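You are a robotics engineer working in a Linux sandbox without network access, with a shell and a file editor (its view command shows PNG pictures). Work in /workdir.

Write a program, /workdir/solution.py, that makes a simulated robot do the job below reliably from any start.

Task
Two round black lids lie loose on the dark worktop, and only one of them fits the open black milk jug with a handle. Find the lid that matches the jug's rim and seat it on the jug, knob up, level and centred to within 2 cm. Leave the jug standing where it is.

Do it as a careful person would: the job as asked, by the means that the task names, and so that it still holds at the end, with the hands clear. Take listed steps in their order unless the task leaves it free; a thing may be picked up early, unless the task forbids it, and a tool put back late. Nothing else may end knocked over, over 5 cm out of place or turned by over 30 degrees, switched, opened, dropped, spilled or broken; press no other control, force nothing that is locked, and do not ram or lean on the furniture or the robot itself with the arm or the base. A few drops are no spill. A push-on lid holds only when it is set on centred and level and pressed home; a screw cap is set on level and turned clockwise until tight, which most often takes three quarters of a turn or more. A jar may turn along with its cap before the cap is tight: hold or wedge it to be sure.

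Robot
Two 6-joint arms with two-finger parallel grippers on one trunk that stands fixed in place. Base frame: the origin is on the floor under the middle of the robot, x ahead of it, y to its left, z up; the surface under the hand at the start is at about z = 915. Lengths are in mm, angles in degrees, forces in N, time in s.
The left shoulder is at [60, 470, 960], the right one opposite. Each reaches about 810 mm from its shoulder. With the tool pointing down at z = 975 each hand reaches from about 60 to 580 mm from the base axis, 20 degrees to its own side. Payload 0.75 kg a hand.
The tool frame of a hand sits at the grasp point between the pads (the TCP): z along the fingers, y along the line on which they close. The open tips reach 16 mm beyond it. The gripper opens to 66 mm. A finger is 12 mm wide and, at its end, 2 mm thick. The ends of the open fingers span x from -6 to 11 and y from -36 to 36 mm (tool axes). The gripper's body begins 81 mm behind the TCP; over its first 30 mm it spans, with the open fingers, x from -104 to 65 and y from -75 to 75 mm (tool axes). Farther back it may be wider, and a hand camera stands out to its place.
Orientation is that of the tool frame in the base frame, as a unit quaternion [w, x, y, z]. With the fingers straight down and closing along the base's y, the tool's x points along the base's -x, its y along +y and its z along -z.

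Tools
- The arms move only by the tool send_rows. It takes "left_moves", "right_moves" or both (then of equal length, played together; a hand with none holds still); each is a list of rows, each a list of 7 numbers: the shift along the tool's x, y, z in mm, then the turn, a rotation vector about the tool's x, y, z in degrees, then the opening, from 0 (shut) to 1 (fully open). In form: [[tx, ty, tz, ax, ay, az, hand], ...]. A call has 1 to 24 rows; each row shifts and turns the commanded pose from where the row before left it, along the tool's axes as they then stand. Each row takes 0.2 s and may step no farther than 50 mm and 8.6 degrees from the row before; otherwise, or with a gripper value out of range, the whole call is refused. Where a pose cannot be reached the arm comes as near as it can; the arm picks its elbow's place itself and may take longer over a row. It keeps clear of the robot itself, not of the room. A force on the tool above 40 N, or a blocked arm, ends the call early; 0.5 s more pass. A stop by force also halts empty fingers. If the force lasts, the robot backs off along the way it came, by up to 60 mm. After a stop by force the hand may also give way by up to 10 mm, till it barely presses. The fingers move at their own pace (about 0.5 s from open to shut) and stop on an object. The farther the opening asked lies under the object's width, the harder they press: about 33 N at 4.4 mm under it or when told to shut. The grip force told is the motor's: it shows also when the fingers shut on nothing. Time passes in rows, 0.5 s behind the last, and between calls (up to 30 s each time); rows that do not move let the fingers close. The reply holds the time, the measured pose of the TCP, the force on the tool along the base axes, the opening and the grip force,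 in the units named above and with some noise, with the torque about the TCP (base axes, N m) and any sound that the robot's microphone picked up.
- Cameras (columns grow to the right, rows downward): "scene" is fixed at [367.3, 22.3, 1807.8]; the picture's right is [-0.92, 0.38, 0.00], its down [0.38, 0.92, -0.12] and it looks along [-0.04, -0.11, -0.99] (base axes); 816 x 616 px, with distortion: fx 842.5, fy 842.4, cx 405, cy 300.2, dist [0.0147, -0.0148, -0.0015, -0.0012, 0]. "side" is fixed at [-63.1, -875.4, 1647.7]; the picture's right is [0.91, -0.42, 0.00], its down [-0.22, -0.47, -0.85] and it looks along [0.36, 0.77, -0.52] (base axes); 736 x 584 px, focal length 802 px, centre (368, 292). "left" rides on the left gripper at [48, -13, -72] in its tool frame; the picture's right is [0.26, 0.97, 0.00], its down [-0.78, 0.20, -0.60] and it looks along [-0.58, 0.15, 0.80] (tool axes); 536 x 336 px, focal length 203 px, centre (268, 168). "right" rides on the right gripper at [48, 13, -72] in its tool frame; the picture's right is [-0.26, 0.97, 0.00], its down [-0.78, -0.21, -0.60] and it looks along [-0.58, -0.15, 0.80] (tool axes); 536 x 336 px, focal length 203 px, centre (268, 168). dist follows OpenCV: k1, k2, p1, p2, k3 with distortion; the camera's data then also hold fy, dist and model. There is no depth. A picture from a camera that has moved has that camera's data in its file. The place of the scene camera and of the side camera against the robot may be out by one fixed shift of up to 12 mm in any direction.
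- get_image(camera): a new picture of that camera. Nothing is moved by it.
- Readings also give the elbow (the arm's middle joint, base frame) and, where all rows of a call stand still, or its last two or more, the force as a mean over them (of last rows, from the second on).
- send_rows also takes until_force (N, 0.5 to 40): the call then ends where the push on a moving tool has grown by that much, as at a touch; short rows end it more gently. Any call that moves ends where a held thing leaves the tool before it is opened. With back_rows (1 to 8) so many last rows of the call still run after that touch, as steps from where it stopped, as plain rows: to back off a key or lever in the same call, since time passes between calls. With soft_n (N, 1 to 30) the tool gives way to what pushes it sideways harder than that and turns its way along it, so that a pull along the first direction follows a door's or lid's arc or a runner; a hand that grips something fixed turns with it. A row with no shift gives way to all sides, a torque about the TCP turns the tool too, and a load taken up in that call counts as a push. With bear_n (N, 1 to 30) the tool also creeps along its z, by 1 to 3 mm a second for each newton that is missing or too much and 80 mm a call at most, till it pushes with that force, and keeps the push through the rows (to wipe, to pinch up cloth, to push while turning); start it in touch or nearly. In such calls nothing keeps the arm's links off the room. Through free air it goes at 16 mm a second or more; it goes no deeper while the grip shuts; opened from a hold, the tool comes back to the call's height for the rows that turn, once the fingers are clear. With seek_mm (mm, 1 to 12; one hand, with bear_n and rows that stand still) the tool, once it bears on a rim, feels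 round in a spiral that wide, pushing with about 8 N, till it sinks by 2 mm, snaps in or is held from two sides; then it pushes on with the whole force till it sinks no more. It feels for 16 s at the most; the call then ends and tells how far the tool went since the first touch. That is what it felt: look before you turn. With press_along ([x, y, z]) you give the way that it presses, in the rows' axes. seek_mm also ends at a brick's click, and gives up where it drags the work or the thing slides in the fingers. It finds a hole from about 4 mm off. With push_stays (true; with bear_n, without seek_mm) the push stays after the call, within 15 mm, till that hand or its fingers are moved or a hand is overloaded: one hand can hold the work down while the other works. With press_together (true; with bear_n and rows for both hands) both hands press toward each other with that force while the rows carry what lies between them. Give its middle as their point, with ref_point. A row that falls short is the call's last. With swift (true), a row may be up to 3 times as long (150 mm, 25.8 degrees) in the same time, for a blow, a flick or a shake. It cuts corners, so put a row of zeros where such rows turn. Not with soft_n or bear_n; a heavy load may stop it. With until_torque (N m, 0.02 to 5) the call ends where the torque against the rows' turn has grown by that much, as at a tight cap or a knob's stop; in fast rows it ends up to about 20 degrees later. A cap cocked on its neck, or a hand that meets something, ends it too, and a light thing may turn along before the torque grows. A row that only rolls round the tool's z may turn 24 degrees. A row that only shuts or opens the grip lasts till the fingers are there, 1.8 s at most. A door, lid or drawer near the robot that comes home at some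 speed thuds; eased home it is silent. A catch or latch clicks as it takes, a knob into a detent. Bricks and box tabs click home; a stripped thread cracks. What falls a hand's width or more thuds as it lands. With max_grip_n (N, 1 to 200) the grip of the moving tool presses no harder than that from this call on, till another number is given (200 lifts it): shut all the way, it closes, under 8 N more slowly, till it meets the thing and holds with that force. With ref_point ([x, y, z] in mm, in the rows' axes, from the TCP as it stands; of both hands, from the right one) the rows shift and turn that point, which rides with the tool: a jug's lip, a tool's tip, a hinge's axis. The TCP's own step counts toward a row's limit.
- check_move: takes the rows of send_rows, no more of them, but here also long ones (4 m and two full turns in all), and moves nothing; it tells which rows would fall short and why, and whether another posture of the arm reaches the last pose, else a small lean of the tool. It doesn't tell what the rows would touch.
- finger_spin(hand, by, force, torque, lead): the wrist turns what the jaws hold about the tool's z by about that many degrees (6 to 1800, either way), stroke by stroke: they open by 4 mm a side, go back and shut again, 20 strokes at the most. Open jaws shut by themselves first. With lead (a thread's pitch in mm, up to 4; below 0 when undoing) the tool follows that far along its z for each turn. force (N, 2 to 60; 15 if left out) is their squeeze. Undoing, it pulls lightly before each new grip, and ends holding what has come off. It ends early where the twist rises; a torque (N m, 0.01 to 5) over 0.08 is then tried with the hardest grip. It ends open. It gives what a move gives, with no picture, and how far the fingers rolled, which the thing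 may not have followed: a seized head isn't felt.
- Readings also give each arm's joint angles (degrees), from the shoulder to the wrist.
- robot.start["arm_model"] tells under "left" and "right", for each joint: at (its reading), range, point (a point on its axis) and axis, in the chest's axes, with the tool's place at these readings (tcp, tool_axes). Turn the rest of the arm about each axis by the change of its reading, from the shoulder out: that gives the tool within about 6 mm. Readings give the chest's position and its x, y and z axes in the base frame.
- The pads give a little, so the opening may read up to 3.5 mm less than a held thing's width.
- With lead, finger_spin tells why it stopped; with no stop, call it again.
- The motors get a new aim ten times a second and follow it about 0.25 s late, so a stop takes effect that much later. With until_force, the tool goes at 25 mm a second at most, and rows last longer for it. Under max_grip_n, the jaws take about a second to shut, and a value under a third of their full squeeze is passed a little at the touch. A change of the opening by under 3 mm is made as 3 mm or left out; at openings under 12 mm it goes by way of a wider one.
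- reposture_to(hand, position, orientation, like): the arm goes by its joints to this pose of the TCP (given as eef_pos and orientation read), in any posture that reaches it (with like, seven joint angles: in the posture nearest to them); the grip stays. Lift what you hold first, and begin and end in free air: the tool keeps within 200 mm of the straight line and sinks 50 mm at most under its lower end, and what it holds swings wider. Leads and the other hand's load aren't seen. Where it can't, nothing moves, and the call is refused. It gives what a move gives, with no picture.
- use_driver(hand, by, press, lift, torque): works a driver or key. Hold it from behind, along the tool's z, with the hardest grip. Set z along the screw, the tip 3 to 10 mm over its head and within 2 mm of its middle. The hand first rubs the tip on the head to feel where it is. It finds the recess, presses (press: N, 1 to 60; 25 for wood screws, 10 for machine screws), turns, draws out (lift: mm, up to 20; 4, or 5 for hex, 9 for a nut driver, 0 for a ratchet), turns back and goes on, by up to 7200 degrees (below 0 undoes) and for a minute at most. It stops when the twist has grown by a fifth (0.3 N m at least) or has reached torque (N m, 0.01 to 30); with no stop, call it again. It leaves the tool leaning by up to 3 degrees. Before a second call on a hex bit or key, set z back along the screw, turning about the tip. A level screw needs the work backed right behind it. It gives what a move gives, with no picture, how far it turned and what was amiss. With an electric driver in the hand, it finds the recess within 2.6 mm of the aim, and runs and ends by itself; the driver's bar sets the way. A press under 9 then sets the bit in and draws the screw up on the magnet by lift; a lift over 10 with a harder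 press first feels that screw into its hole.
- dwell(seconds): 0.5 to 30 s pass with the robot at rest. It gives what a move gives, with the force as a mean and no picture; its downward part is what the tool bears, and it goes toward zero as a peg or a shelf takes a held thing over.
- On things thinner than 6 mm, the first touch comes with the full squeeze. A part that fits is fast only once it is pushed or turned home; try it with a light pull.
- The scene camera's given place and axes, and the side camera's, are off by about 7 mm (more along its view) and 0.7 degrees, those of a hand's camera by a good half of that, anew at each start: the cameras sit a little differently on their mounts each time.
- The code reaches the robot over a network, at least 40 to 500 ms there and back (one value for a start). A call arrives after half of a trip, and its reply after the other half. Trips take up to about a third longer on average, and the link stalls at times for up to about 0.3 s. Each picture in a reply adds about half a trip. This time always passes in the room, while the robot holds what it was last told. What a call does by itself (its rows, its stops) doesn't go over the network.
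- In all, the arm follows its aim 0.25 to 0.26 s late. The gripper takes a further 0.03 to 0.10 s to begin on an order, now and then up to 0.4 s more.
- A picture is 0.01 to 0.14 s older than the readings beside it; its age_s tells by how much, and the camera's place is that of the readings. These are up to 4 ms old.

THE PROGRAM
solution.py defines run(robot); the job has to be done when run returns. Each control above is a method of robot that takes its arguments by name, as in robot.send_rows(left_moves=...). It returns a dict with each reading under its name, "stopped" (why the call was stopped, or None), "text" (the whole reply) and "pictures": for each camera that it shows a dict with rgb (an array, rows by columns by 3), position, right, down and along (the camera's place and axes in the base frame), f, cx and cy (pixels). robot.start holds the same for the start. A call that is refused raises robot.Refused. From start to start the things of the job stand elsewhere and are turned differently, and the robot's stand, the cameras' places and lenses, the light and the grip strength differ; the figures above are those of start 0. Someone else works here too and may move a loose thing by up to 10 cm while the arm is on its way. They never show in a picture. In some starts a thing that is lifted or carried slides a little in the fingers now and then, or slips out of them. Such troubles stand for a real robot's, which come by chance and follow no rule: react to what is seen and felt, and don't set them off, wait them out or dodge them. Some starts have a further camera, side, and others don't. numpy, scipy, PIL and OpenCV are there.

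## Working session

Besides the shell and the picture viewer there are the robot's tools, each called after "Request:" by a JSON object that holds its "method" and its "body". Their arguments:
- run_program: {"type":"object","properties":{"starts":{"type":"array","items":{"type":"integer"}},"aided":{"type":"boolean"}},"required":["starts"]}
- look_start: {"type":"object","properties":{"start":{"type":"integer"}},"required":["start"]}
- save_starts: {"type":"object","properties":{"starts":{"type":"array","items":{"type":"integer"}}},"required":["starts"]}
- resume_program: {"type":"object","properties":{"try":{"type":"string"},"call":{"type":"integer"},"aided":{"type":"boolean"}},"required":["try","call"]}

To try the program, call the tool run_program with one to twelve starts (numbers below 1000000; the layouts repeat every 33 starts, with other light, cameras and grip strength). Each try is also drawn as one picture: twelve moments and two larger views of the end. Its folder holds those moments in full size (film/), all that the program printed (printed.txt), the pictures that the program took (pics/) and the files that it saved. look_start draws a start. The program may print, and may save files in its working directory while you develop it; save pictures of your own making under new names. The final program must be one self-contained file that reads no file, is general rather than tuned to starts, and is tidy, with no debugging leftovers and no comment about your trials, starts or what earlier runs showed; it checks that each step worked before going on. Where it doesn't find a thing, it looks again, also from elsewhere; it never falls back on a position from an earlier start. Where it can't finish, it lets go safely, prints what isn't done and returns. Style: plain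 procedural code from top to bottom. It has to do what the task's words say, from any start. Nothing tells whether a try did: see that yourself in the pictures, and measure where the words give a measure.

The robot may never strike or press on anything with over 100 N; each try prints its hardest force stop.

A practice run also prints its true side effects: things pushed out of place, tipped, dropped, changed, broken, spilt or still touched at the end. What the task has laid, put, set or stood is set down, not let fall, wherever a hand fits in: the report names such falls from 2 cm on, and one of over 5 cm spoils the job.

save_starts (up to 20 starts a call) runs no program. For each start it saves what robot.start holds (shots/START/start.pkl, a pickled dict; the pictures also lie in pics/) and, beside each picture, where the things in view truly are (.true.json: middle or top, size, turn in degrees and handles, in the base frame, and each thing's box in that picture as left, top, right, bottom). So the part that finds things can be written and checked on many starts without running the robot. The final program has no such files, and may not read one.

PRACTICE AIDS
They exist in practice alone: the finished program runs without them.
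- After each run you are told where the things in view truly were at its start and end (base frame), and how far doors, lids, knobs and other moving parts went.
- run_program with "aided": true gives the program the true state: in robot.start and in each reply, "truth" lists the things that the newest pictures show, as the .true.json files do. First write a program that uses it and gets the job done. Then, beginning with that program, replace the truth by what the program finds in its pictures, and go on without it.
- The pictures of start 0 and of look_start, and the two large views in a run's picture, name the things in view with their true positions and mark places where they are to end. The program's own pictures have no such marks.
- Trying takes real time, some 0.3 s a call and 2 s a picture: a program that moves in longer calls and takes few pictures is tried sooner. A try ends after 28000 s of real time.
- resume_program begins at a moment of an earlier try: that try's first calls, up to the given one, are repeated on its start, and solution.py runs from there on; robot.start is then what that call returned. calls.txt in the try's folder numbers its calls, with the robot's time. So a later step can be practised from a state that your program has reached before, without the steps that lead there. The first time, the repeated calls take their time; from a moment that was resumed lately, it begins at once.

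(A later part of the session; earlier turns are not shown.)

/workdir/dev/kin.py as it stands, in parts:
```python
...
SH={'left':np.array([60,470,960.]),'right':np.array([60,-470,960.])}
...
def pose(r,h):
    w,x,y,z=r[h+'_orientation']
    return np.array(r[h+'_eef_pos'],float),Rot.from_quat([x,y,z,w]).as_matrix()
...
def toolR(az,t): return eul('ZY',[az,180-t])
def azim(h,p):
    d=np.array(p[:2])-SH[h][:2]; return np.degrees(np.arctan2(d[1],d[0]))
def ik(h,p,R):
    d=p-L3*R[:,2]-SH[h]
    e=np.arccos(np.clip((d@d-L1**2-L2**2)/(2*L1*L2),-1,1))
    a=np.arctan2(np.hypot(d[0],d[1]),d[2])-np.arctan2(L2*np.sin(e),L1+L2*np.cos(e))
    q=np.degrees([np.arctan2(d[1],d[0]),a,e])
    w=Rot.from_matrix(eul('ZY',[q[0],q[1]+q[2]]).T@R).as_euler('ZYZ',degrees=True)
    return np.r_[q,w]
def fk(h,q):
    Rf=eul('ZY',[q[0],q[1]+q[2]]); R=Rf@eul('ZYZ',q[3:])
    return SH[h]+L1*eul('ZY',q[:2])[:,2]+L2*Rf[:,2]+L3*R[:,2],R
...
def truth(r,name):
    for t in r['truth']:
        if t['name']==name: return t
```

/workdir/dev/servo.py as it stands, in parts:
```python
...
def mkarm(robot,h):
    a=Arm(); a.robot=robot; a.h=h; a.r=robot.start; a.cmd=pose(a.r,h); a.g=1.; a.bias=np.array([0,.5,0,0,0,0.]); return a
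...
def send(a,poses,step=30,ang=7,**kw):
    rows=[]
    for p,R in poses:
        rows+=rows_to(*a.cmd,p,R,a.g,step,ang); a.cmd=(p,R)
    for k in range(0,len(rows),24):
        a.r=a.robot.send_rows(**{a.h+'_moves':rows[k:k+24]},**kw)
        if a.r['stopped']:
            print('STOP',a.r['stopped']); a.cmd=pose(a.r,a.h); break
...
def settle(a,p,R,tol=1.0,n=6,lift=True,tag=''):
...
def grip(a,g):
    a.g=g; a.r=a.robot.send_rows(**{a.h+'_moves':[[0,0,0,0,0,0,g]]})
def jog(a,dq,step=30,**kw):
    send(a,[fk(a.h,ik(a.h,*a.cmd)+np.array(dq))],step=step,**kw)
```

```bash
cd /workdir; cut -c1-260 $(ls -d runs/* | tail -1)/printed.txt
```

```text
start lid [430.0, -129.0, 932.0] tilt 0 jug [432.81  54.87] 0 off [  -2.81 -183.87] tcp [ 258.8 -129.6 1148.5] F [-0.3, 0.1, 0.8]
 settle [[-0.9, 0.3, 4.4], [-1.1, 0.3, 0.5], [-0.3, -0.2, -2.0], [-0.1, -0.4, -1.9]] bias [-0.08  0.36  0.09 -0.8  -0.62  0.42] q [ 46.08  20.03  94.48 -18.82  27.86  27.42]
down lid [430.0, -128.0, 932.0] tilt 1 jug [432.81  54.87] 0 off [  -2.81 -182.87] tcp [ 431.  -128.3  951.2] F [-6.1, -6.5, 15.3]
shut lid [431.0, -127.0, 932.0] tilt 0 jug [432.81  54.87] 0 off [  -1.81 -181.87] tcp [ 431.3 -126.9  949.2] F [-3.5, -2.8, 12.7]
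 settle [[3.5, -2.0, 6.5], [1.3, -1.4, -2.1], [0.8, -1.0, -2.0], [0.2, -0.2, -1.9]] bias [ 0.23  0.02  0.2   0.02 -0.81  0.03] q [54.58 45.92 35.37  0.06 59.12 -0.26]
hover lid [434.0, 52.0, 1043.0] tilt 0 jug [432.81  54.87] 0 off [ 1.19 -2.87] tcp [ 433.    54.7 1064.1] F [-17.0, -24.7, -11.4]
offset [-5.71  4.05  0.  ]
 settle [[-1.3, 0.5, 3.6], [-0.8, 1.4, 4.0], [0.2, 0.5, 2.9], [0.2, 0.0, 2.0], [-0.1, 0.6, 1.4]] bias [ 0.    0.41  0.48 -0.08 -0.1  -0.24] q [55.69 45.37 36.72 -0.74 57.72  1.19]
 hover lid [426.0, 57.0, 1042.0] tilt 0 jug [432.81  54.87] 0 off [-6.81  2.13] tcp [ 424.8   60.6 1063.4] F [-3.5, -3.9, 0.6]
 down lid [426.0, 58.0, 1042.0] tilt 0 jug [432.81  54.87] 0 off [-6.81  3.13] tcp [ 425.5   61.  1063.1] F [-1.8, -3.4, 15.9]
offset [-4.08  2.9   0.  ]
 settle [[-1.7, -1.4, 2.4], [-1.6, -1.5, 1.4], [-0.4, -0.0, 1.2]] bias [-0.06  1.02 -0.25 -0.21 -0.33  0.04] q [55.45 45.3  36.82 -0.57 57.86  0.81]
 hover lid [427.0, 56.0, 1042.0] tilt 0 jug [432.81  54.87] 0 off [-5.81  1.13] tcp [ 426.2   58.8 1063.2] F [-16.3, -23.5, -5.5]
 down lid [429.0, 59.0, 1042.0] tilt 0 jug [432.81  54.87] 0 off [-3.81  4.13] tcp [ 428.4   62.  1063. ] F [-13.4, -18.9, 6.4]
offset [-2.45  1.74  0.  ]
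 settle [[0.3, -0.7, 1.0]] bias [ 0.04  1.12 -0.91 -0.37  0.29  0.11] q [55.11 44.94 37.62 -0.29 57.09  0.63]
 hover lid [429.0, 54.0, 1042.0] tilt 1 jug [432.81  54.87] 0 off [-3.81 -0.87] tcp [ 428.5   57.  1063. ] F [-12.7, -16.1, -1.8]
 down lid [432.0, 57.0, 1036.0] tilt 0 jug [432.81  54.87] 0 off [-0.81  2.13] tcp [ 431.6   59.9 1056.9] F [-14.7, -21.3, 1.7]
offset [ 2.45 -1.74 -0.  ]
 settle [[0.5, -0.1, 1.0]] bias [ 0.09  0.47  0.01 -0.39 -0.54  0.09] q [54.5  45.69 36.05  0.07 58.52 -0.06]
 hover lid [435.0, 51.0, 1042.0] tilt 0 jug [432.81  54.87] 0 off [ 2.19 -3.87] tcp [ 433.6   54.1 1063. ] F [-17.4, -24.0, -9.3]
 down lid [435.0, 54.0, 1040.0] tilt 4 jug [433.61  55.56] 0 off [ 1.39 -1.56] tcp [ 434.5   57.3 1059.5] F [-16.2, -22.7, 0.5]
offset [ 4.08 -2.9  -0.  ]
 settle [[0.4, -0.4, 0.0]] bias [ 0.1   0.42 -0.52 -0.24 -0.04 -0.05] q [54.31 45.09 37.49  0.07 57.19 -0.2 ]
 hover lid [436.0, 49.0, 1042.0] tilt 4 jug [433.61  54.56] 0 off [ 2.39 -5.56] tcp [ 435.1   52.6 1062. ] F [-15.1, -19.9, -7.9]
 down lid [436.0, 52.0, 1040.0] tilt 6 jug [433.61  55.56] 0 off [ 2.39 -3.56] tcp [ 436.3   54.9 1060.2] F [-16.5, -21.6, 0.5]
offset [2.32 3.26 0.  ]
 settle [[0.9, -1.5, 4.8], [-0.1, 0.3, -1.0]] bias [ 0.24  0.27 -0.31 -0.4  -0.21  0.14] q [54.8  46.78 34.58  0.17 58.81 -0.05]
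 hover lid [434.0, 56.0, 1041.0] tilt 6 jug [434.61  55.56] 0 off [-0.61  0.44] tcp [ 432.9   59.5 1061. ] F [-18.1, -24.9, -11.4]
 down lid [435.0, 58.0, 1039.0] tilt 4 jug [433.61  55.56] 0 off [1.39 2.44] tcp [ 434.1   61.2 1059.1] F [-11.5, -15.3, 4.5]
offset [-3.47 -4.89 -0.  ]
 settle [[0.8, -0.7, 8.4], [0.0, -0.5, 2.5], [-0.2, -0.6, 2.2], [-0.1, -0.3, 2.2], [-0.5, 1.5, 2.6], [-0.1, 1.8, 2.1]] bias [ 0.15  0.7   0.8  -0.28 -0.22 -0.24] q [54.99 43.63 39.69 -0.26 56.23  0.51]
 hover lid [428.0, 49.0, 1044.0] tilt 5 jug [434.61  55.56] 0 off [-6.61 -6.56] tcp [ 427.1   52.8 1064.1] F [4.7, 6.4, 11.0]
 down lid [431.0, 49.0, 1041.0] tilt 9 jug [434.61  55.56] 0 off [-3.61 -6.56] tcp [ 431.    53.1 1059.7] F [-8.3, -13.0, 8.4]
offset [0. 0. 0.]
 settle [[0.2, -3.3, -2.2], [1.1, -1.2, -1.8], [0.6, -0.2, -1.4]] bias [ 0.43  0.28  0.57 -0.11 -0.93  0.24] q [54.81 45.73 36.38 -0.18 58.32  0.2 ]
 hover lid [432.0, 52.0, 1042.0] tilt 10 jug [434.61  55.56] 0 off [-2.61 -3.56] tcp [ 431.3   55.7 1060.6] F [-8.3, -14.2, -2.6]
 down lid [433.0, 55.0, 1042.0] tilt 9 jug [434.81  57.87] 2 off [-1.81 -2.87] tcp [ 432.5   58.8 1060.9] F [-13.4, -20.8, 5.0]
 push lid [433.0, 55.0, 1042.0] tilt 9 jug [434.81  57.87] 2 off [-1.81 -2.87] tcp [ 432.6   59.2 1061. ] F [-8.4, -15.1, 7.6]
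 push lid [433.0, 55.0, 1042.0] tilt 9 jug [434.81  57.87] 2 off [-1.81 -2.87] tcp [ 432.2   59.8 1060.8] F [0.3, -5.1, 14.5]
 push lid [432.0, 56.0, 1042.0] tilt 9 jug [434.81  57.87] 2 off [-2.81 -1.87] tcp [ 431.8   60.1 1060.9] F [-3.3, -12.2, 10.6]
 push lid [432.0, 57.0, 1042.0] tilt 9 jug [434.81  58.87] 2 off [-2.81 -1.87] tcp [ 431.    60.9 1061.1] F [2.6, -2.4, 15.8]
 push lid [431.0, 57.0, 1042.0] tilt 9 jug [434.81  58.87] 2 off [-3.81 -1.87] tcp [ 430.7   61.1 1061.1] F [2.2, -3.5, 15.7]
 push lid [431.0, 57.0, 1042.0] tilt 9 jug [433.81  58.87] 3 off [-2.81 -1.87] tcp [ 430.4   61.5 1061.3] F [-8.3, -15.5, 6.8]
 push lid [431.0, 58.0, 1042.0] tilt 9 jug [434.81  58.87] 3 off [-3.81 -0.87] tcp [ 430.9   62.  1061.4] F [10.5, 11.4, 22.7]
 push lid [431.0, 57.0, 1042.0] tilt 9 jug [434.81  58.87] 2 off [-3.81 -1.87] tcp [ 431.    61.8 1061.2] F [7.4, 6.1, 19.8]
 push lid [432.0, 57.0, 1042.0] tilt 9 jug [434.81  58.87] 2 off [-2.81 -1.87] tcp [ 431.8   61.3 1061. ] F [4.9, 5.6, 18.3]
 push lid [433.0, 56.0, 1042.0] tilt 9 jug [434.81  58.87] 2 off [-1.81 -2.87] tcp [ 432.3   60.4 1061. ] F [-3.7, -5.4, 12.5]
 push lid [433.0, 55.0, 1041.0] tilt 8 jug [434.81  57.87] 1 off [-1.81 -2.87] tcp [ 433.2   59.3 1060.8] F [-9.8, -13.1, 6.8]
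 push lid [434.0, 55.0, 1041.0] tilt 8 jug [435.81  57.87] 1 off [-1.81 -2.87] tcp [ 434.2   58.4 1060.5] F [-5.4, -6.1, 11.0]
 push lid [434.0, 54.0, 1041.0] tilt 8 jug [435.81  57.87] 1 off [-1.81 -3.87] tcp [ 434.5   58.  1060.3] F [-12.6, -13.1, 6.5]
 push lid [435.0, 54.0, 1041.0] tilt 8 jug [436.81  57.87] 1 off [-1.81 -3.87] tcp [ 435.6   58.1 1060.2] F [7.3, 14.7, 23.4]
 push lid [435.0, 54.0, 1041.0] tilt 8 jug [436.81  57.87] 1 off [-1.81 -3.87] tcp [ 435.8   58.  1060.2] F [-3.8, 2.0, 15.6]
open lid [435.0, 54.0, 1041.0] tilt 8 jug [435.81  57.87] 1 off [-0.81 -3.87] tcp [ 447.6   49.2 1061.6] F [-2.9, -4.7, 12.0]
end lid [433.0, 53.0, 1040.0] tilt 7 jug [435.81  56.87] 0 off [-2.81 -3.87] tcp [ 439.6   40.3 1097.6] F [8.3, 11.2, 1.4]
```

```bash
cd /workdir; cat > dev/e4.py <<'E'
PLAN={(430,-129):('right',36),(486,-164):('right',36),(549,-215):('right',46),(425,-24):('left',41),(510,-82):('left',46),(524,-43):('left',56),(457,-104):('left',58),(459,-205):('right',62)}
def run(robot):
    s=robot.start
    lid=np.array(truth(s,'frother lid')['centre']); j=truth(s,'frother jug'); w=truth(s,'frother whisk')
    an=np.radians(j['yaw']); jug=np.array(w['centre'][:2]) if w else np.array(j['centre'][:2])-21*np.array([np.cos(an),np.sin(an)])
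    h,t=PLAN[int(lid[0]),int(lid[1])]; o='left' if h=='right' else 'right'; sg=1 if h=='left' else -1
    a=mkarm(robot,h); b=mkarm(robot,o); log=[]
    send(b,[(np.array([200,-sg*400,1200.]),b.cmd[1])]); send(a,[(np.array([200,sg*400,1200.]),a.cmd[1])])
    def pic(tag,cam=h,**kw):
        r=robot.get_image(camera=cam); l=truth(r,'frother lid')
        log.append(dict(tag=tag,cam=cam,pic=r['pictures'][cam],truth=r['truth'],pose=pose(a.r,h),h=h,t=t,jug=jug,**kw))
        if l and cam!=h: print(tag,l['centre'],l['tilt'],'jug',jug,pose(a.r,h)[0])
        return l
    pic('park','scene'); pic('park',h); pic('park',o)
    az=azim(h,jug); R=toolR(az,t); u=np.array([np.cos(np.radians(az)),np.sin(np.radians(az)),0])
    J=np.array([*jug,1052.]); qJ=ik(h,J,R); print('qJ',qJ)
    def at(dq,tag,back=0,**kw):
        q=ik(h,J-u*back,R)+np.array([*dq,0,0,0,0]); settle(a,*fk(h,q),tag=tag,**kw)
    send(a,[(np.array([330,sg*200,1200.]),R)])
    at((0,-3),'jug far',back=90,n=1); pic('jug far')
    at((0,-2),'jug near',back=30,n=1); pic('jug near')
    at((0,-1.8),'jug over',n=1); pic('jug over')
    jog(a,[3,0,0,0,0,0]); jog(a,[-3,0,0,0,0,0]); pic('jug over +')
    jog(a,[-3,0,0,0,0,0]); jog(a,[3,0,0,0,0,0]); pic('jug over -')
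    at((0,-4),'back',back=110,n=1)
    RK=toolR(azim(h,lid)+sg*(15 if h=='left' else 0),t); K=np.array([lid[0],lid[1],946.]); z=RK[:,2]
    send(a,[(K-z*80+[0,0,110],RK)])
    settle(a,K-z*70+[0,0,25],RK,n=2); pic('lid far')
    settle(a,K-z*25+[0,0,12],RK,n=3); pic('lid near')
    settle(a,K+[0,0,10],RK); pic('lid over')
    jog(a,[0,1.2,0,0,0,0],step=6); pic('lid down')
    grip(a,0); pic('shut'); pic('shut','scene')
    send(a,[(K+[0,0,60],RK),(K+[0,0,190]-z*30,RK)]); pic('lifted'); pic('lifted','scene')
    sw=np.degrees(105/np.linalg.norm(jug-SH[h][:2]))
    at((sg*sw,-2.5),'side',back=15,n=1); pic('side out'); pic('side out','scene')
    at((0,-2.5),'over',n=1); pic('high'); pic('high','scene')
    at((0,-1.6),'over'); pic('hover'); pic('hover','scene')
    azo=azim(o,jug); Ro=toolR(azo,55); 
    send(b,[(np.array([*jug,1035.])-Ro[:,2]*150,Ro)]); pic('observer',o)
    jog(a,[0,2.2,0,0,0,0],step=5); pic('down'); pic('down','scene'); pic('down',o)
    grip(a,.8); pic('open')
    p,R=a.cmd; send(a,[(p-R[:,2]*40+[0,0,25],R)]); pic('left'); pic('left','scene'); pic('left',o)
    pickle.dump(log,open('log.pkl','wb'))
E
cat dev/kin.py dev/servo.py dev/e4.py > solution.py
```

```text
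(no output)
```

Request:
{"method": "run_program", "body": {"starts": [46,48,57], "aided": true}}

```text
start 46: the program ran to its end; ended at 67 s after 71 calls; force stops 0; side effects: none; picture: runs/006_start46/film.png
truly, at the start (base frame, mm): frother lid middle [430.0, -129.0, 932.0], turned 127.0 degrees; frother jug middle [415.0, 66.0, 970.0], turned 148.0 degrees; frother whisk middle [433.0, 55.0, 929.0], turned to 0.0 degrees (shut 0.0, open 360.0); used mug middle [523.0, 291.0, 961.0], turned 40.0 degrees; blender lid middle [460.0, -360.0, 934.0], turned 0.0 degrees; capsule lid middle [628.0, -200.0, 1147.0], turned to -0.0 degrees (shut 0.0, open 100.0); dishwasher rinse button middle [348.0, 310.0, 830.0], slid to -0.0 (shut 0.0, open 2.0); dishwasher wash button middle [348.0, 360.0, 830.0], slid to -0.0 (shut 0.0, open 2.0)
truly, at the end (base frame, mm): frother lid middle [431.0, -195.0, 932.0], turned 128.0 degrees; frother jug middle [415.0, 66.0, 970.0], turned 148.0 degrees; used mug middle [523.0, 291.0, 961.0], turned 40.0 degrees; frother button middle [673.0, 55.0, 935.0], slid to -0.0 (shut 0.0, open 2.0); capsule lid middle [628.0, -200.0, 1147.0], turned to -0.0 degrees (shut 0.0, open 100.0); milk frother middle [743.0, 40.0, 935.0], turned -90.0 degrees; capsule coffee machine middle [708.0, -200.0, 1027.0], turned -90.0 degrees; blender lid middle [460.0, -360.0, 934.0], turned 0.0 degrees
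truly, parts that move: frother whisk turns from 0 (shut) to 360 (open) degrees: 0 at the start, 0 to 0 on the way, 0 at the end; capsule lid turns from 0 (shut) to 100 (open) degrees: -0 at the start, -0 to -0 on the way, -0 at the end; dishwasher rinse button slides from 0 (shut) to 2 (open) mm: -0 at the start, -0 to -0 on the way, -0 at the end; dishwasher wash button slides from 0 (shut) to 2 (open) mm: -0 at the start, -0 to -0 on the way, -0 at the end; frother button slides from 0 (shut) to 2 (open) mm: -0 at the start, -0 to -0 on the way, -0 at the end; pot cupboard left door turns from 0 (shut) to 88 (open) degrees: 0 at the start, 0 to 0 on the way, 0 at the end
park [430.0, -129.0, 932.0] 0 jug [433.  55.] [ 202.4 -397.6 1199.5]
park [430.0, -129.0, 932.0] 0 jug [433.  55.] [ 202.4 -397.6 1199.5]
qJ [54.61 49.12 30.59  0.   64.29 -0.  ]
jug far settle [[-0.3, -2.5, -0.8]] bias [ 0.02  0.6  -0.67  0.37  0.18 -0.35] q [54.59 23.23 67.8  -0.37 50.06  0.35]
jug near settle [[-0.6, -0.1, 2.9]] bias [ 0.07  0.52 -0.57  0.04  0.09 -0.12] q [54.56 37.9  45.98  0.33 57.89 -0.22]
jug over settle [[0.3, -0.6, 5.9]] bias [ 0.17  0.84 -0.85 -0.15  0.59  0.26] q [54.51 46.7  30.87  0.19 63.79 -0.38]
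back settle [[-0.6, 1.3, 4.4]] bias [-0.02  0.52 -0.08  0.03  0.03 -0.22] q [54.79 18.67 72.03 -0.18 49.11  0.48]
 settle [[0.9, -0.9, 5.0], [0.4, -0.3, 2.6]] bias [ 0.11  0.82  0.21  0.24 -0.11 -0.15] q [42.57  9.78 93.72  0.14 40.21 -0.38]
 settle [[-0.8, -0.4, 1.2]] bias [ 0.15  0.79  0.03 -0.08 -0.09 -0.27] q [42.62 17.31 94.42  0.32 32.15  0.12]
 settle [[-1.9, -1.6, -1.3], [-0.8, -0.3, -2.1], [-0.5, -0.3, -2.0], [0.4, 0.1, -1.5]] bias [ 0.17  0.19 -0.35 -0.32 -0.36  0.08] q [42.65 22.   93.05 -0.05 29.09 -0.24]
shut [431.0, -195.0, 932.0] 0 jug [433.  55.] [ 430.5 -128.7  946.8]
lifted [431.0, -195.0, 932.0] 0 jug [433.  55.] [ 420.3 -139.9 1144.4]
side settle [[0.5, -2.4, 5.3]] bias [ 0.22  0.67 -0.96  0.17  0.19 -0.27] q [45.22 40.97 39.71 -0.5  60.09  0.35]
side out [431.0, -195.0, 932.0] 0 jug [433.  55.] [ 500.   -28.8 1084.6]
over settle [[-0.9, 1.1, 2.9]] bias [ 0.04  0.37 -0.52  0.38  0.07 -0.16] q [54.79 46.62 30.15 -0.21 64.42 -0.11]
high [431.0, -195.0, 932.0] 0 jug [433.  55.] [ 429.4   52.3 1082.9]
over settle [[-1.7, 0.2, 3.4], [-1.1, 0.3, 2.0], [0.3, 0.3, -1.2]] bias [ 0.03  0.16 -0.15 -0.2  -0.27  0.1 ] q [54.59 47.79 30.28  0.03 64.51 -0.11]
hover [431.0, -195.0, 932.0] 0 jug [433.  55.] [ 431.7   53.  1068.7]
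observer [431.0, -195.0, 932.0] 0 jug [433.  55.] [ 431.7   53.  1068.7]
down [431.0, -195.0, 932.0] 0 jug [433.  55.] [ 435.1   55.3 1046.2]
down [431.0, -195.0, 932.0] 0 jug [433.  55.] [ 435.1   55.3 1046.2]
left [431.0, -195.0, 932.0] 0 jug [433.  55.] [ 424.9   40.6 1073.5]
left [431.0, -195.0, 932.0] 0 jug [433.  55.] [ 424.9   40.6 1073.5]

start 48: the program ran to its end; ended at 84 s after 78 calls; force stops 0; side effects: none; picture: runs/006_start48/film.png
truly, at the start (base frame, mm): frother lid middle [425.0, -24.0, 932.0], turned 100.0 degrees; frother jug middle [602.0, 74.0, 970.0], turned -95.0 degrees; used mug middle [573.0, 291.0, 961.0], turned 40.0 degrees; dishwasher rinse button middle [398.0, 310.0, 830.0], slid to -0.0 (shut 0.0, open 2.0); frother whisk middle [604.0, 95.0, 929.0], turned to 0.0 degrees (shut 0.0, open 360.0); blender lid middle [510.0, -360.0, 934.0], turned 0.0 degrees; capsule lid middle [678.0, -200.0, 1147.0], turned to -0.0 degrees (shut 0.0, open 100.0); dishwasher wash button middle [398.0, 360.0, 830.0], slid to -0.0 (shut 0.0, open 2.0)
truly, at the end (base frame, mm): frother lid middle [450.0, -97.0, 932.0], turned 99.0 degrees; frother jug middle [602.0, 74.0, 970.0], turned -95.0 degrees; frother whisk middle [604.0, 95.0, 929.0], turned to 0.0 degrees (shut 0.0, open 360.0); frother button middle [723.0, 55.0, 935.0], slid to -0.0 (shut 0.0, open 2.0); used mug middle [573.0, 291.0, 961.0], turned 40.0 degrees; milk frother middle [793.0, 40.0, 935.0], turned -90.0 degrees; capsule lid middle [678.0, -200.0, 1147.0], turned to -0.0 degrees (shut 0.0, open 100.0); short coffee button middle [780.0, -174.0, 1142.0], slid to -0.0 (shut 0.0, open 2.0); capsule coffee machine middle [758.0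, -200.0, 1027.0], turned -90.0 degrees; long coffee button middle [780.0, -226.0, 1142.0], slid to -0.0 (shut 0.0, open 2.0); blender lid middle [510.0, -360.0, 934.0], turned 0.0 degrees; water tank middle [872.0, -200.0, 1032.0], turned -90.0 degrees; used plate middle [620.0, 500.0, 927.0], turned 40.0 degrees; milk frother cord middle [952.0, 328.0, 938.0]
truly, parts that move: dishwasher rinse button slides from 0 (shut) to 2 (open) mm: -0 at the start, -0 to -0 on the way, -0 at the end; frother whisk turns from 0 (shut) to 360 (open) degrees: 0 at the start, 0 to 0 on the way, 0 at the end; capsule lid turns from 0 (shut) to 100 (open) degrees: -0 at the start, -0 to -0 on the way, -0 at the end; dishwasher wash button slides from 0 (shut) to 2 (open) mm: -0 at the start, -0 to -0 on the way, -0 at the end; frother button slides from 0 (shut) to 2 (open) mm: -0 at the start, -0 to -0 on the way, -0 at the end; short coffee button slides from 0 (shut) to 2 (open) mm: -0 at the start, -0 to -0 on the way, -0 at the end; long coffee button slides from 0 (shut) to 2 (open) mm: -0 at the start, -0 to -0 on the way, -0 at the end; pot cupboard left door turns from 0 (shut) to 88 (open) degrees: 0 at the start, 0 to 0 on the way, 0 at the end
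park [425.0, -24.0, 932.0] 0 jug [604.  95.] [ 202.   399.6 1200.3]
park [425.0, -24.0, 932.0] 0 jug [604.  95.] [ 202.   399.6 1200.3]
qJ [-34.58  49.57  31.89  -0.    57.54   0.  ]
jug far settle [[-4.6, 0.9, 2.3]] bias [-0.07  1.02 -0.68  1.03 -0.28 -0.55] q [-34.51  23.6   68.72  -1.03  43.81   0.55]
jug near settle [[3.1, -0.4, 1.5]] bias [-0.    0.43 -0.19  0.24  0.15  0.29] q [-34.64  39.06  46.6    0.79  50.72  -0.84]
jug over settle [[-2.7, 1.2, -1.1]] bias [-0.07  0.71 -1.22  0.7   0.14  0.01] q [-34.51  47.19  32.92  -0.45  57.54   0.28]
back settle [[2.6, 0.1, 12.8]] bias [-0.43  0.64  0.37  1.48 -0.52 -1.02] q [-34.23  19.26  72.13  -0.78  42.46   1.03]
 settle [[-1.8, -1.3, 3.5], [-1.3, 0.2, -2.0]] bias [ 0.11  0.71 -0.35  0.09  0.11 -0.13] q [-59.72  29.34  71.03  20.99  42.61 -31.69]
 settle [[0.0, 1.6, 6.0], [0.6, 1.7, -2.5], [-1.2, 0.3, -2.2]] bias [ 0.04  0.85 -0.85  0.05 -0.11  0.5 ] q [-58.32  36.95  68.09  21.3   38.09 -32.47]
 settle [[-2.2, -2.2, 4.3], [0.1, -1.2, -0.1], [0.5, -1.1, 0.0], [0.6, -1.5, -0.4], [1.1, 0.7, 7.6], [1.1, 0.7, 0.9]] bias [ 0.09  0.86  0.15  0.3  -0.27  0.11] q [-57.41  40.88  65.35  21.28  36.07 -32.01]
shut [450.0, -97.0, 932.0] 0 jug [604.  95.] [426.4 -23.  941.6]
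lifted [450.0, -97.0, 932.0] 0 jug [604.  95.] [ 408.1   -9.2 1161.8]
side settle [[1.1, 2.5, -0.9]] bias [-0.34  0.53  0.08  1.03 -0.27 -0.28] q [-25.04  42.36  40.28  -0.73  53.97   0.38]
side out [450.0, -97.0, 932.0] 0 jug [604.  95.] [ 639.9  196.8 1079.2]
over settle [[0.4, 1.1, 2.2]] bias [-0.3   0.45  0.    0.52 -0.14 -0.16] q [-34.61  46.86  31.97   0.52  57.42  -0.11]
high [450.0, -97.0, 932.0] 0 jug [604.  95.] [ 600.6   98.7 1082.9]
over settle [[-1.7, 0.2, 0.1], [-0.8, -0.3, -2.0], [1.0, -1.5, -0.5], [-1.2, -0.3, 3.4], [-0.6, -1.0, 1.8], [-0.3, -1.2, 1.7]] bias [-0.04  0.31  0.33  1.03 -0.33 -0.05] q [-34.65  47.91  31.8   -0.12  57.38  -0.01]
hover [450.0, -97.0, 932.0] 0 jug [604.  95.] [ 601.4   95.4 1072.1]
observer [450.0, -97.0, 932.0] 0 jug [604.  95.] [ 601.4   95.4 1072.1]
down [450.0, -97.0, 932.0] 0 jug [604.  95.] [ 604.8   95.6 1044.9]
down [450.0, -97.0, 932.0] 0 jug [604.  95.] [ 604.8   95.6 1044.9]
left [450.0, -97.0, 932.0] 0 jug [604.  95.] [ 588.7  106.9 1067.4]
left [450.0, -97.0, 932.0] 0 jug [604.  95.] [ 588.7  106.9 1067.4]

start 57: the program ran to its end; ended at 65 s after 70 calls; force stops 0; side effects: none; picture: runs/006_start57/film.png
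truly, at the start (base frame, mm): frother lid middle [524.0, -43.0, 932.0], turned 13.0 degrees; frother jug middle [677.0, 100.0, 970.0], turned 42.0 degrees; dishwasher rinse button middle [448.0, 310.0, 830.0], slid to -0.0 (shut 0.0, open 2.0); used mug middle [623.0, 291.0, 961.0], turned 40.0 degrees; dishwasher wash button middle [448.0, 360.0, 830.0], slid to -0.0 (shut 0.0, open 2.0)
truly, at the end (base frame, mm): frother lid middle [661.0, 85.0, 1036.0], turned 12.0 degrees; frother jug middle [677.0, 100.0, 970.0], turned 42.0 degrees; frother button middle [773.0, 55.0, 935.0], slid to -0.0 (shut 0.0, open 2.0); used mug middle [623.0, 291.0, 961.0], turned 40.0 degrees; milk frother middle [843.0, 40.0, 935.0], turned -90.0 degrees; capsule lid middle [728.0, -200.0, 1147.0], turned to -0.0 degrees (shut 0.0, open 100.0); short coffee button middle [830.0, -174.0, 1142.0], slid to -0.0 (shut 0.0, open 2.0); capsule coffee machine middle [808.0, -200.0, 1027.0], turned -90.0 degrees; long coffee button middle [830.0, -226.0, 1142.0], slid to -0.0 (shut 0.0, open 2.0); dishwasher wash button middle [448.0, 360.0, 830.0], slid to -0.0 (shut 0.0, open 2.0); blender lid middle [560.0, -360.0, 934.0], turned 0.0 degrees; water tank middle [922.0, -200.0, 1032.0], turned -90.0 degrees; used plate middle [670.0, 500.0, 927.0], turned 40.0 degrees; milk frother cord middle [1002.0, 328.0, 938.0]
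truly, parts that move: dishwasher rinse button slides from 0 (shut) to 2 (open) mm: -0 at the start, -0 to -0 on the way, -0 at the end; dishwasher wash button slides from 0 (shut) to 2 (open) mm: -0 at the start, -0 to -0 on the way, -0 at the end; frother whisk turns from 0 (shut) to 360 (open) degrees: 0 at the start, 0 to 0 on the way, 0 at the end; frother button slides from 0 (shut) to 2 (open) mm: -0 at the start, -0 to -0 on the way, -0 at the end; capsule lid turns from 0 (shut) to 100 (open) degrees: -0 at the start, -0 to -0 on the way, -0 at the end; short coffee button slides from 0 (shut) to 2 (open) mm: -0 at the start, -0 to -0 on the way, -0 at the end; long coffee button slides from 0 (shut) to 2 (open) mm: -0 at the start, -0 to -0 on the way, -0 at the end; pot cupboard left door turns from 0 (shut) to 88 (open) degrees: 0 at the start, 0 to 0 on the way, 0 at the end
park [524.0, -43.0, 932.0] 0 jug [661.39  85.95] [ 203.8  401.2 1200.9]
park [524.0, -43.0, 932.0] 0 jug [661.39  85.95] [ 203.8  401.2 1200.9]
qJ [-32.56  54.45  30.58  -0.    38.97   0.  ]
jug far settle [[-1.9, 2.9, -0.2]] bias [-0.26  0.74 -0.69  1.02 -0.12 -0.79] q [-32.3   28.63  69.11  -1.02  23.54   0.79]
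jug near settle [[0.3, -0.0, 1.1]] bias [-0.3   0.42 -0.52  1.2  -0.14 -0.63] q [-32.52  43.46  46.46  -0.17  31.96  -0.16]
jug over settle [[0.5, -0.5, 4.2]] bias [-0.2  -0.07  0.45  0.7  -0.58 -0.32] q [-32.66  52.84  29.62   0.5   39.41  -0.31]
back settle [[-1.6, 0.6, 7.9]] bias [-0.19  0.45  0.17  0.85 -0.04 -0.47] q [-32.58  23.48  74.59  -0.16  20.84   0.15]
 settle [[-0.3, -0.5, 7.1], [-1.0, -1.5, 0.9]] bias [ 0.09  0.42  0.72  0.84 -0.49 -0.62] q [-54.96  38.3   66.6   42.06  27.49 -51.23]
 settle [[-2.1, 2.3, -3.6], [-0.7, 1.0, -1.0]] bias [ 0.13  0.53 -0.53  0.16 -0.24  0.35] q [-53.3   47.34  58.99  42.36  25.6  -51.27]
 settle [[1.2, -0.3, 4.4], [0.2, -1.8, 3.9], [0.3, -1.0, 1.4], [0.1, -0.3, -0.5]] bias [ 0.02  0.31  0.31  1.17  0.1  -0.88] q [-52.42  52.8   52.12  38.76  25.91 -47.05]
shut [524.0, -44.0, 932.0] 0 jug [661.39  85.95] [524.4 -42.  943.5]
lifted [504.0, -32.0, 1128.0] 0 jug [661.39  85.95] [ 504.9  -30.5 1140. ]
side settle [[-0.5, 2.8, -1.7]] bias [-0.12  0.22 -0.1   0.86 -0.21 -0.23] q [-23.99  46.84  39.82   0.32  35.34  -0.66]
side out [693.0, 187.0, 1063.0] 3 jug [661.39  85.95] [ 692.7  189.1 1080.7]
over settle [[0.5, 0.6, 4.8]] bias [-0.15  0.06  0.29  0.67 -0.25 -0.32] q [-32.53  51.81  30.19   0.19  39.02   0.09]
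high [659.0, 87.0, 1069.0] 4 jug [661.39  85.95] [ 657.9   89.1 1087.8]
over settle [[-0.9, 0.4, -0.3]] bias [-0.21 -0.09  0.11  1.05 -0.49 -0.39] q [-32.51  52.7   30.77  -0.38  39.21   0.07]
hover [658.0, 86.0, 1054.0] 2 jug [661.39  85.95] [ 658.1   87.9 1071.6]
observer [658.0, 86.0, 1054.0] 2 jug [661.39  85.95] [ 658.1   87.9 1071.6]
down [661.0, 85.0, 1037.0] 1 jug [661.39  85.95] [ 661.1   86.3 1054.3]
down [661.0, 85.0, 1036.0] 1 jug [661.39  85.95] [ 661.1   86.3 1054.3]
left [661.0, 85.0, 1036.0] 0 jug [661.39  85.95] [ 640.7   99.7 1071.7]
left [661.0, 85.0, 1036.0] 0 jug [661.39  85.95] [ 640.7   99.7 1071.7]
```

```bash
cd /workdir; cat > dev/showlog.py <<'E'
import sys,pickle,numpy as np,cv2
L=pickle.load(open(sys.argv[1]+'/log.pkl','rb')); want=sys.argv[2].split(',')
ims=[]
for w in want:
    tag,cam=w.split(':')
    for e in L:
        c={'h':e['h'],'o':'left' if e['h']=='right' else 'right','s':'scene'}[cam]
        if e['tag']==tag and e['cam']==c:
            im=(255*(e['pic']['rgb'][:,:,::-1]/255.)**.6).astype(np.uint8)
            if c=='scene':
                p=e['pic']; d=np.array([*e['jug'],1025])-p['position']; u=int(p['cx']+p['f']*d@p['right']/(d@p['along'])); v=int(p['cy']+p['f']*d@p['down']/(d@p['along']))
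                im=cv2.warpAffine(im,np.array([[1.5,0,268-1.5*u],[0,1.5,168-1.5*v]]),(536,336))
            im=im.copy(); cv2.putText(im,w,(5,330),0,.6,(0,255,0),2); ims.append(im)
while len(ims)%3: ims.append(ims[0]*0)
cv2.imwrite('/tmp/a.png',np.vstack([np.hstack(ims[k:k+3]) for k in range(0,len(ims),3)]))
E
python3 dev/showlog.py runs/006_start57 "jug far:h,jug near:h,jug over:h,lid far:h,lid near:h,shut:h,side out:h,high:h,hover:h,hover:s,observer:o,left:h"
```

```text
(no output)
```

View /tmp/a.png

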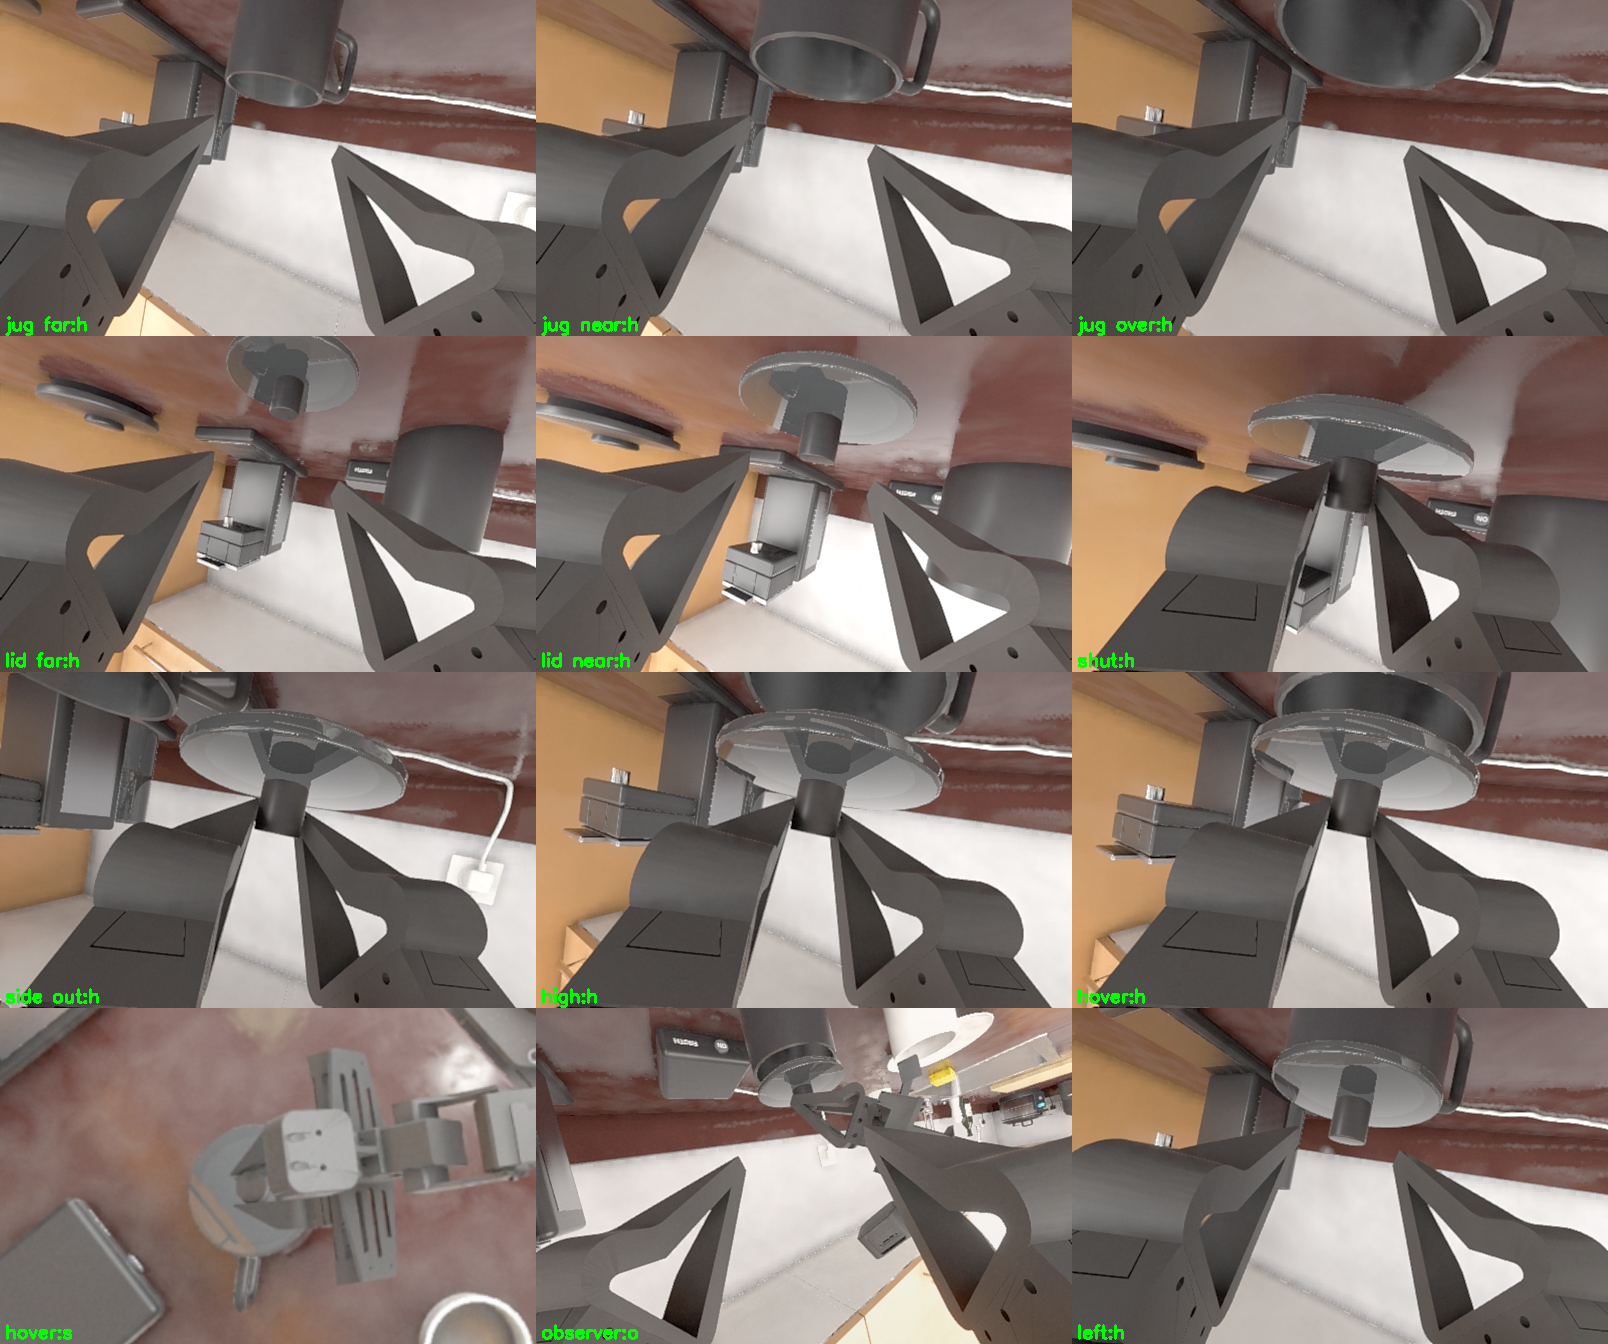

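```bash
cd /workdir; cat > /tmp/z.py <<'E'
import pickle,numpy as np,cv2
L=pickle.load(open('runs/006_start57/log.pkl','rb'))
ims=[]
for tag in ('jug near','hover','lid near','left'):
    e=[e for e in L if e['tag']==tag and e['cam']==e['h']][0]
    im=(255*(e['pic']['rgb'][0:170,165:435,::-1]/255.)**.55).astype(np.uint8)
    ims.append(cv2.resize(im,None,fx=3.2,fy=3.2,interpolation=cv2.INTER_CUBIC))
cv2.imwrite('/tmp/a.png',np.vstack([np.hstack(ims[:2]),np.hstack(ims[2:])]))
print({k:v for k,v in e['pic'].items() if k!='rgb'})
E
python3 /tmp/z.py
```

```text
{'position': array([ 559.4,  136.7, 1075.5]), 'right': array([ 0.3913,  0.8958, -0.2109]), 'down': array([0.0912, 0.1903, 0.9775]), 'along': array([ 0.9157, -0.4017, -0.0073]), 'f': 202.7, 'cx': 268.0, 'cy': 168.0, 'age_s': 0.114}
```

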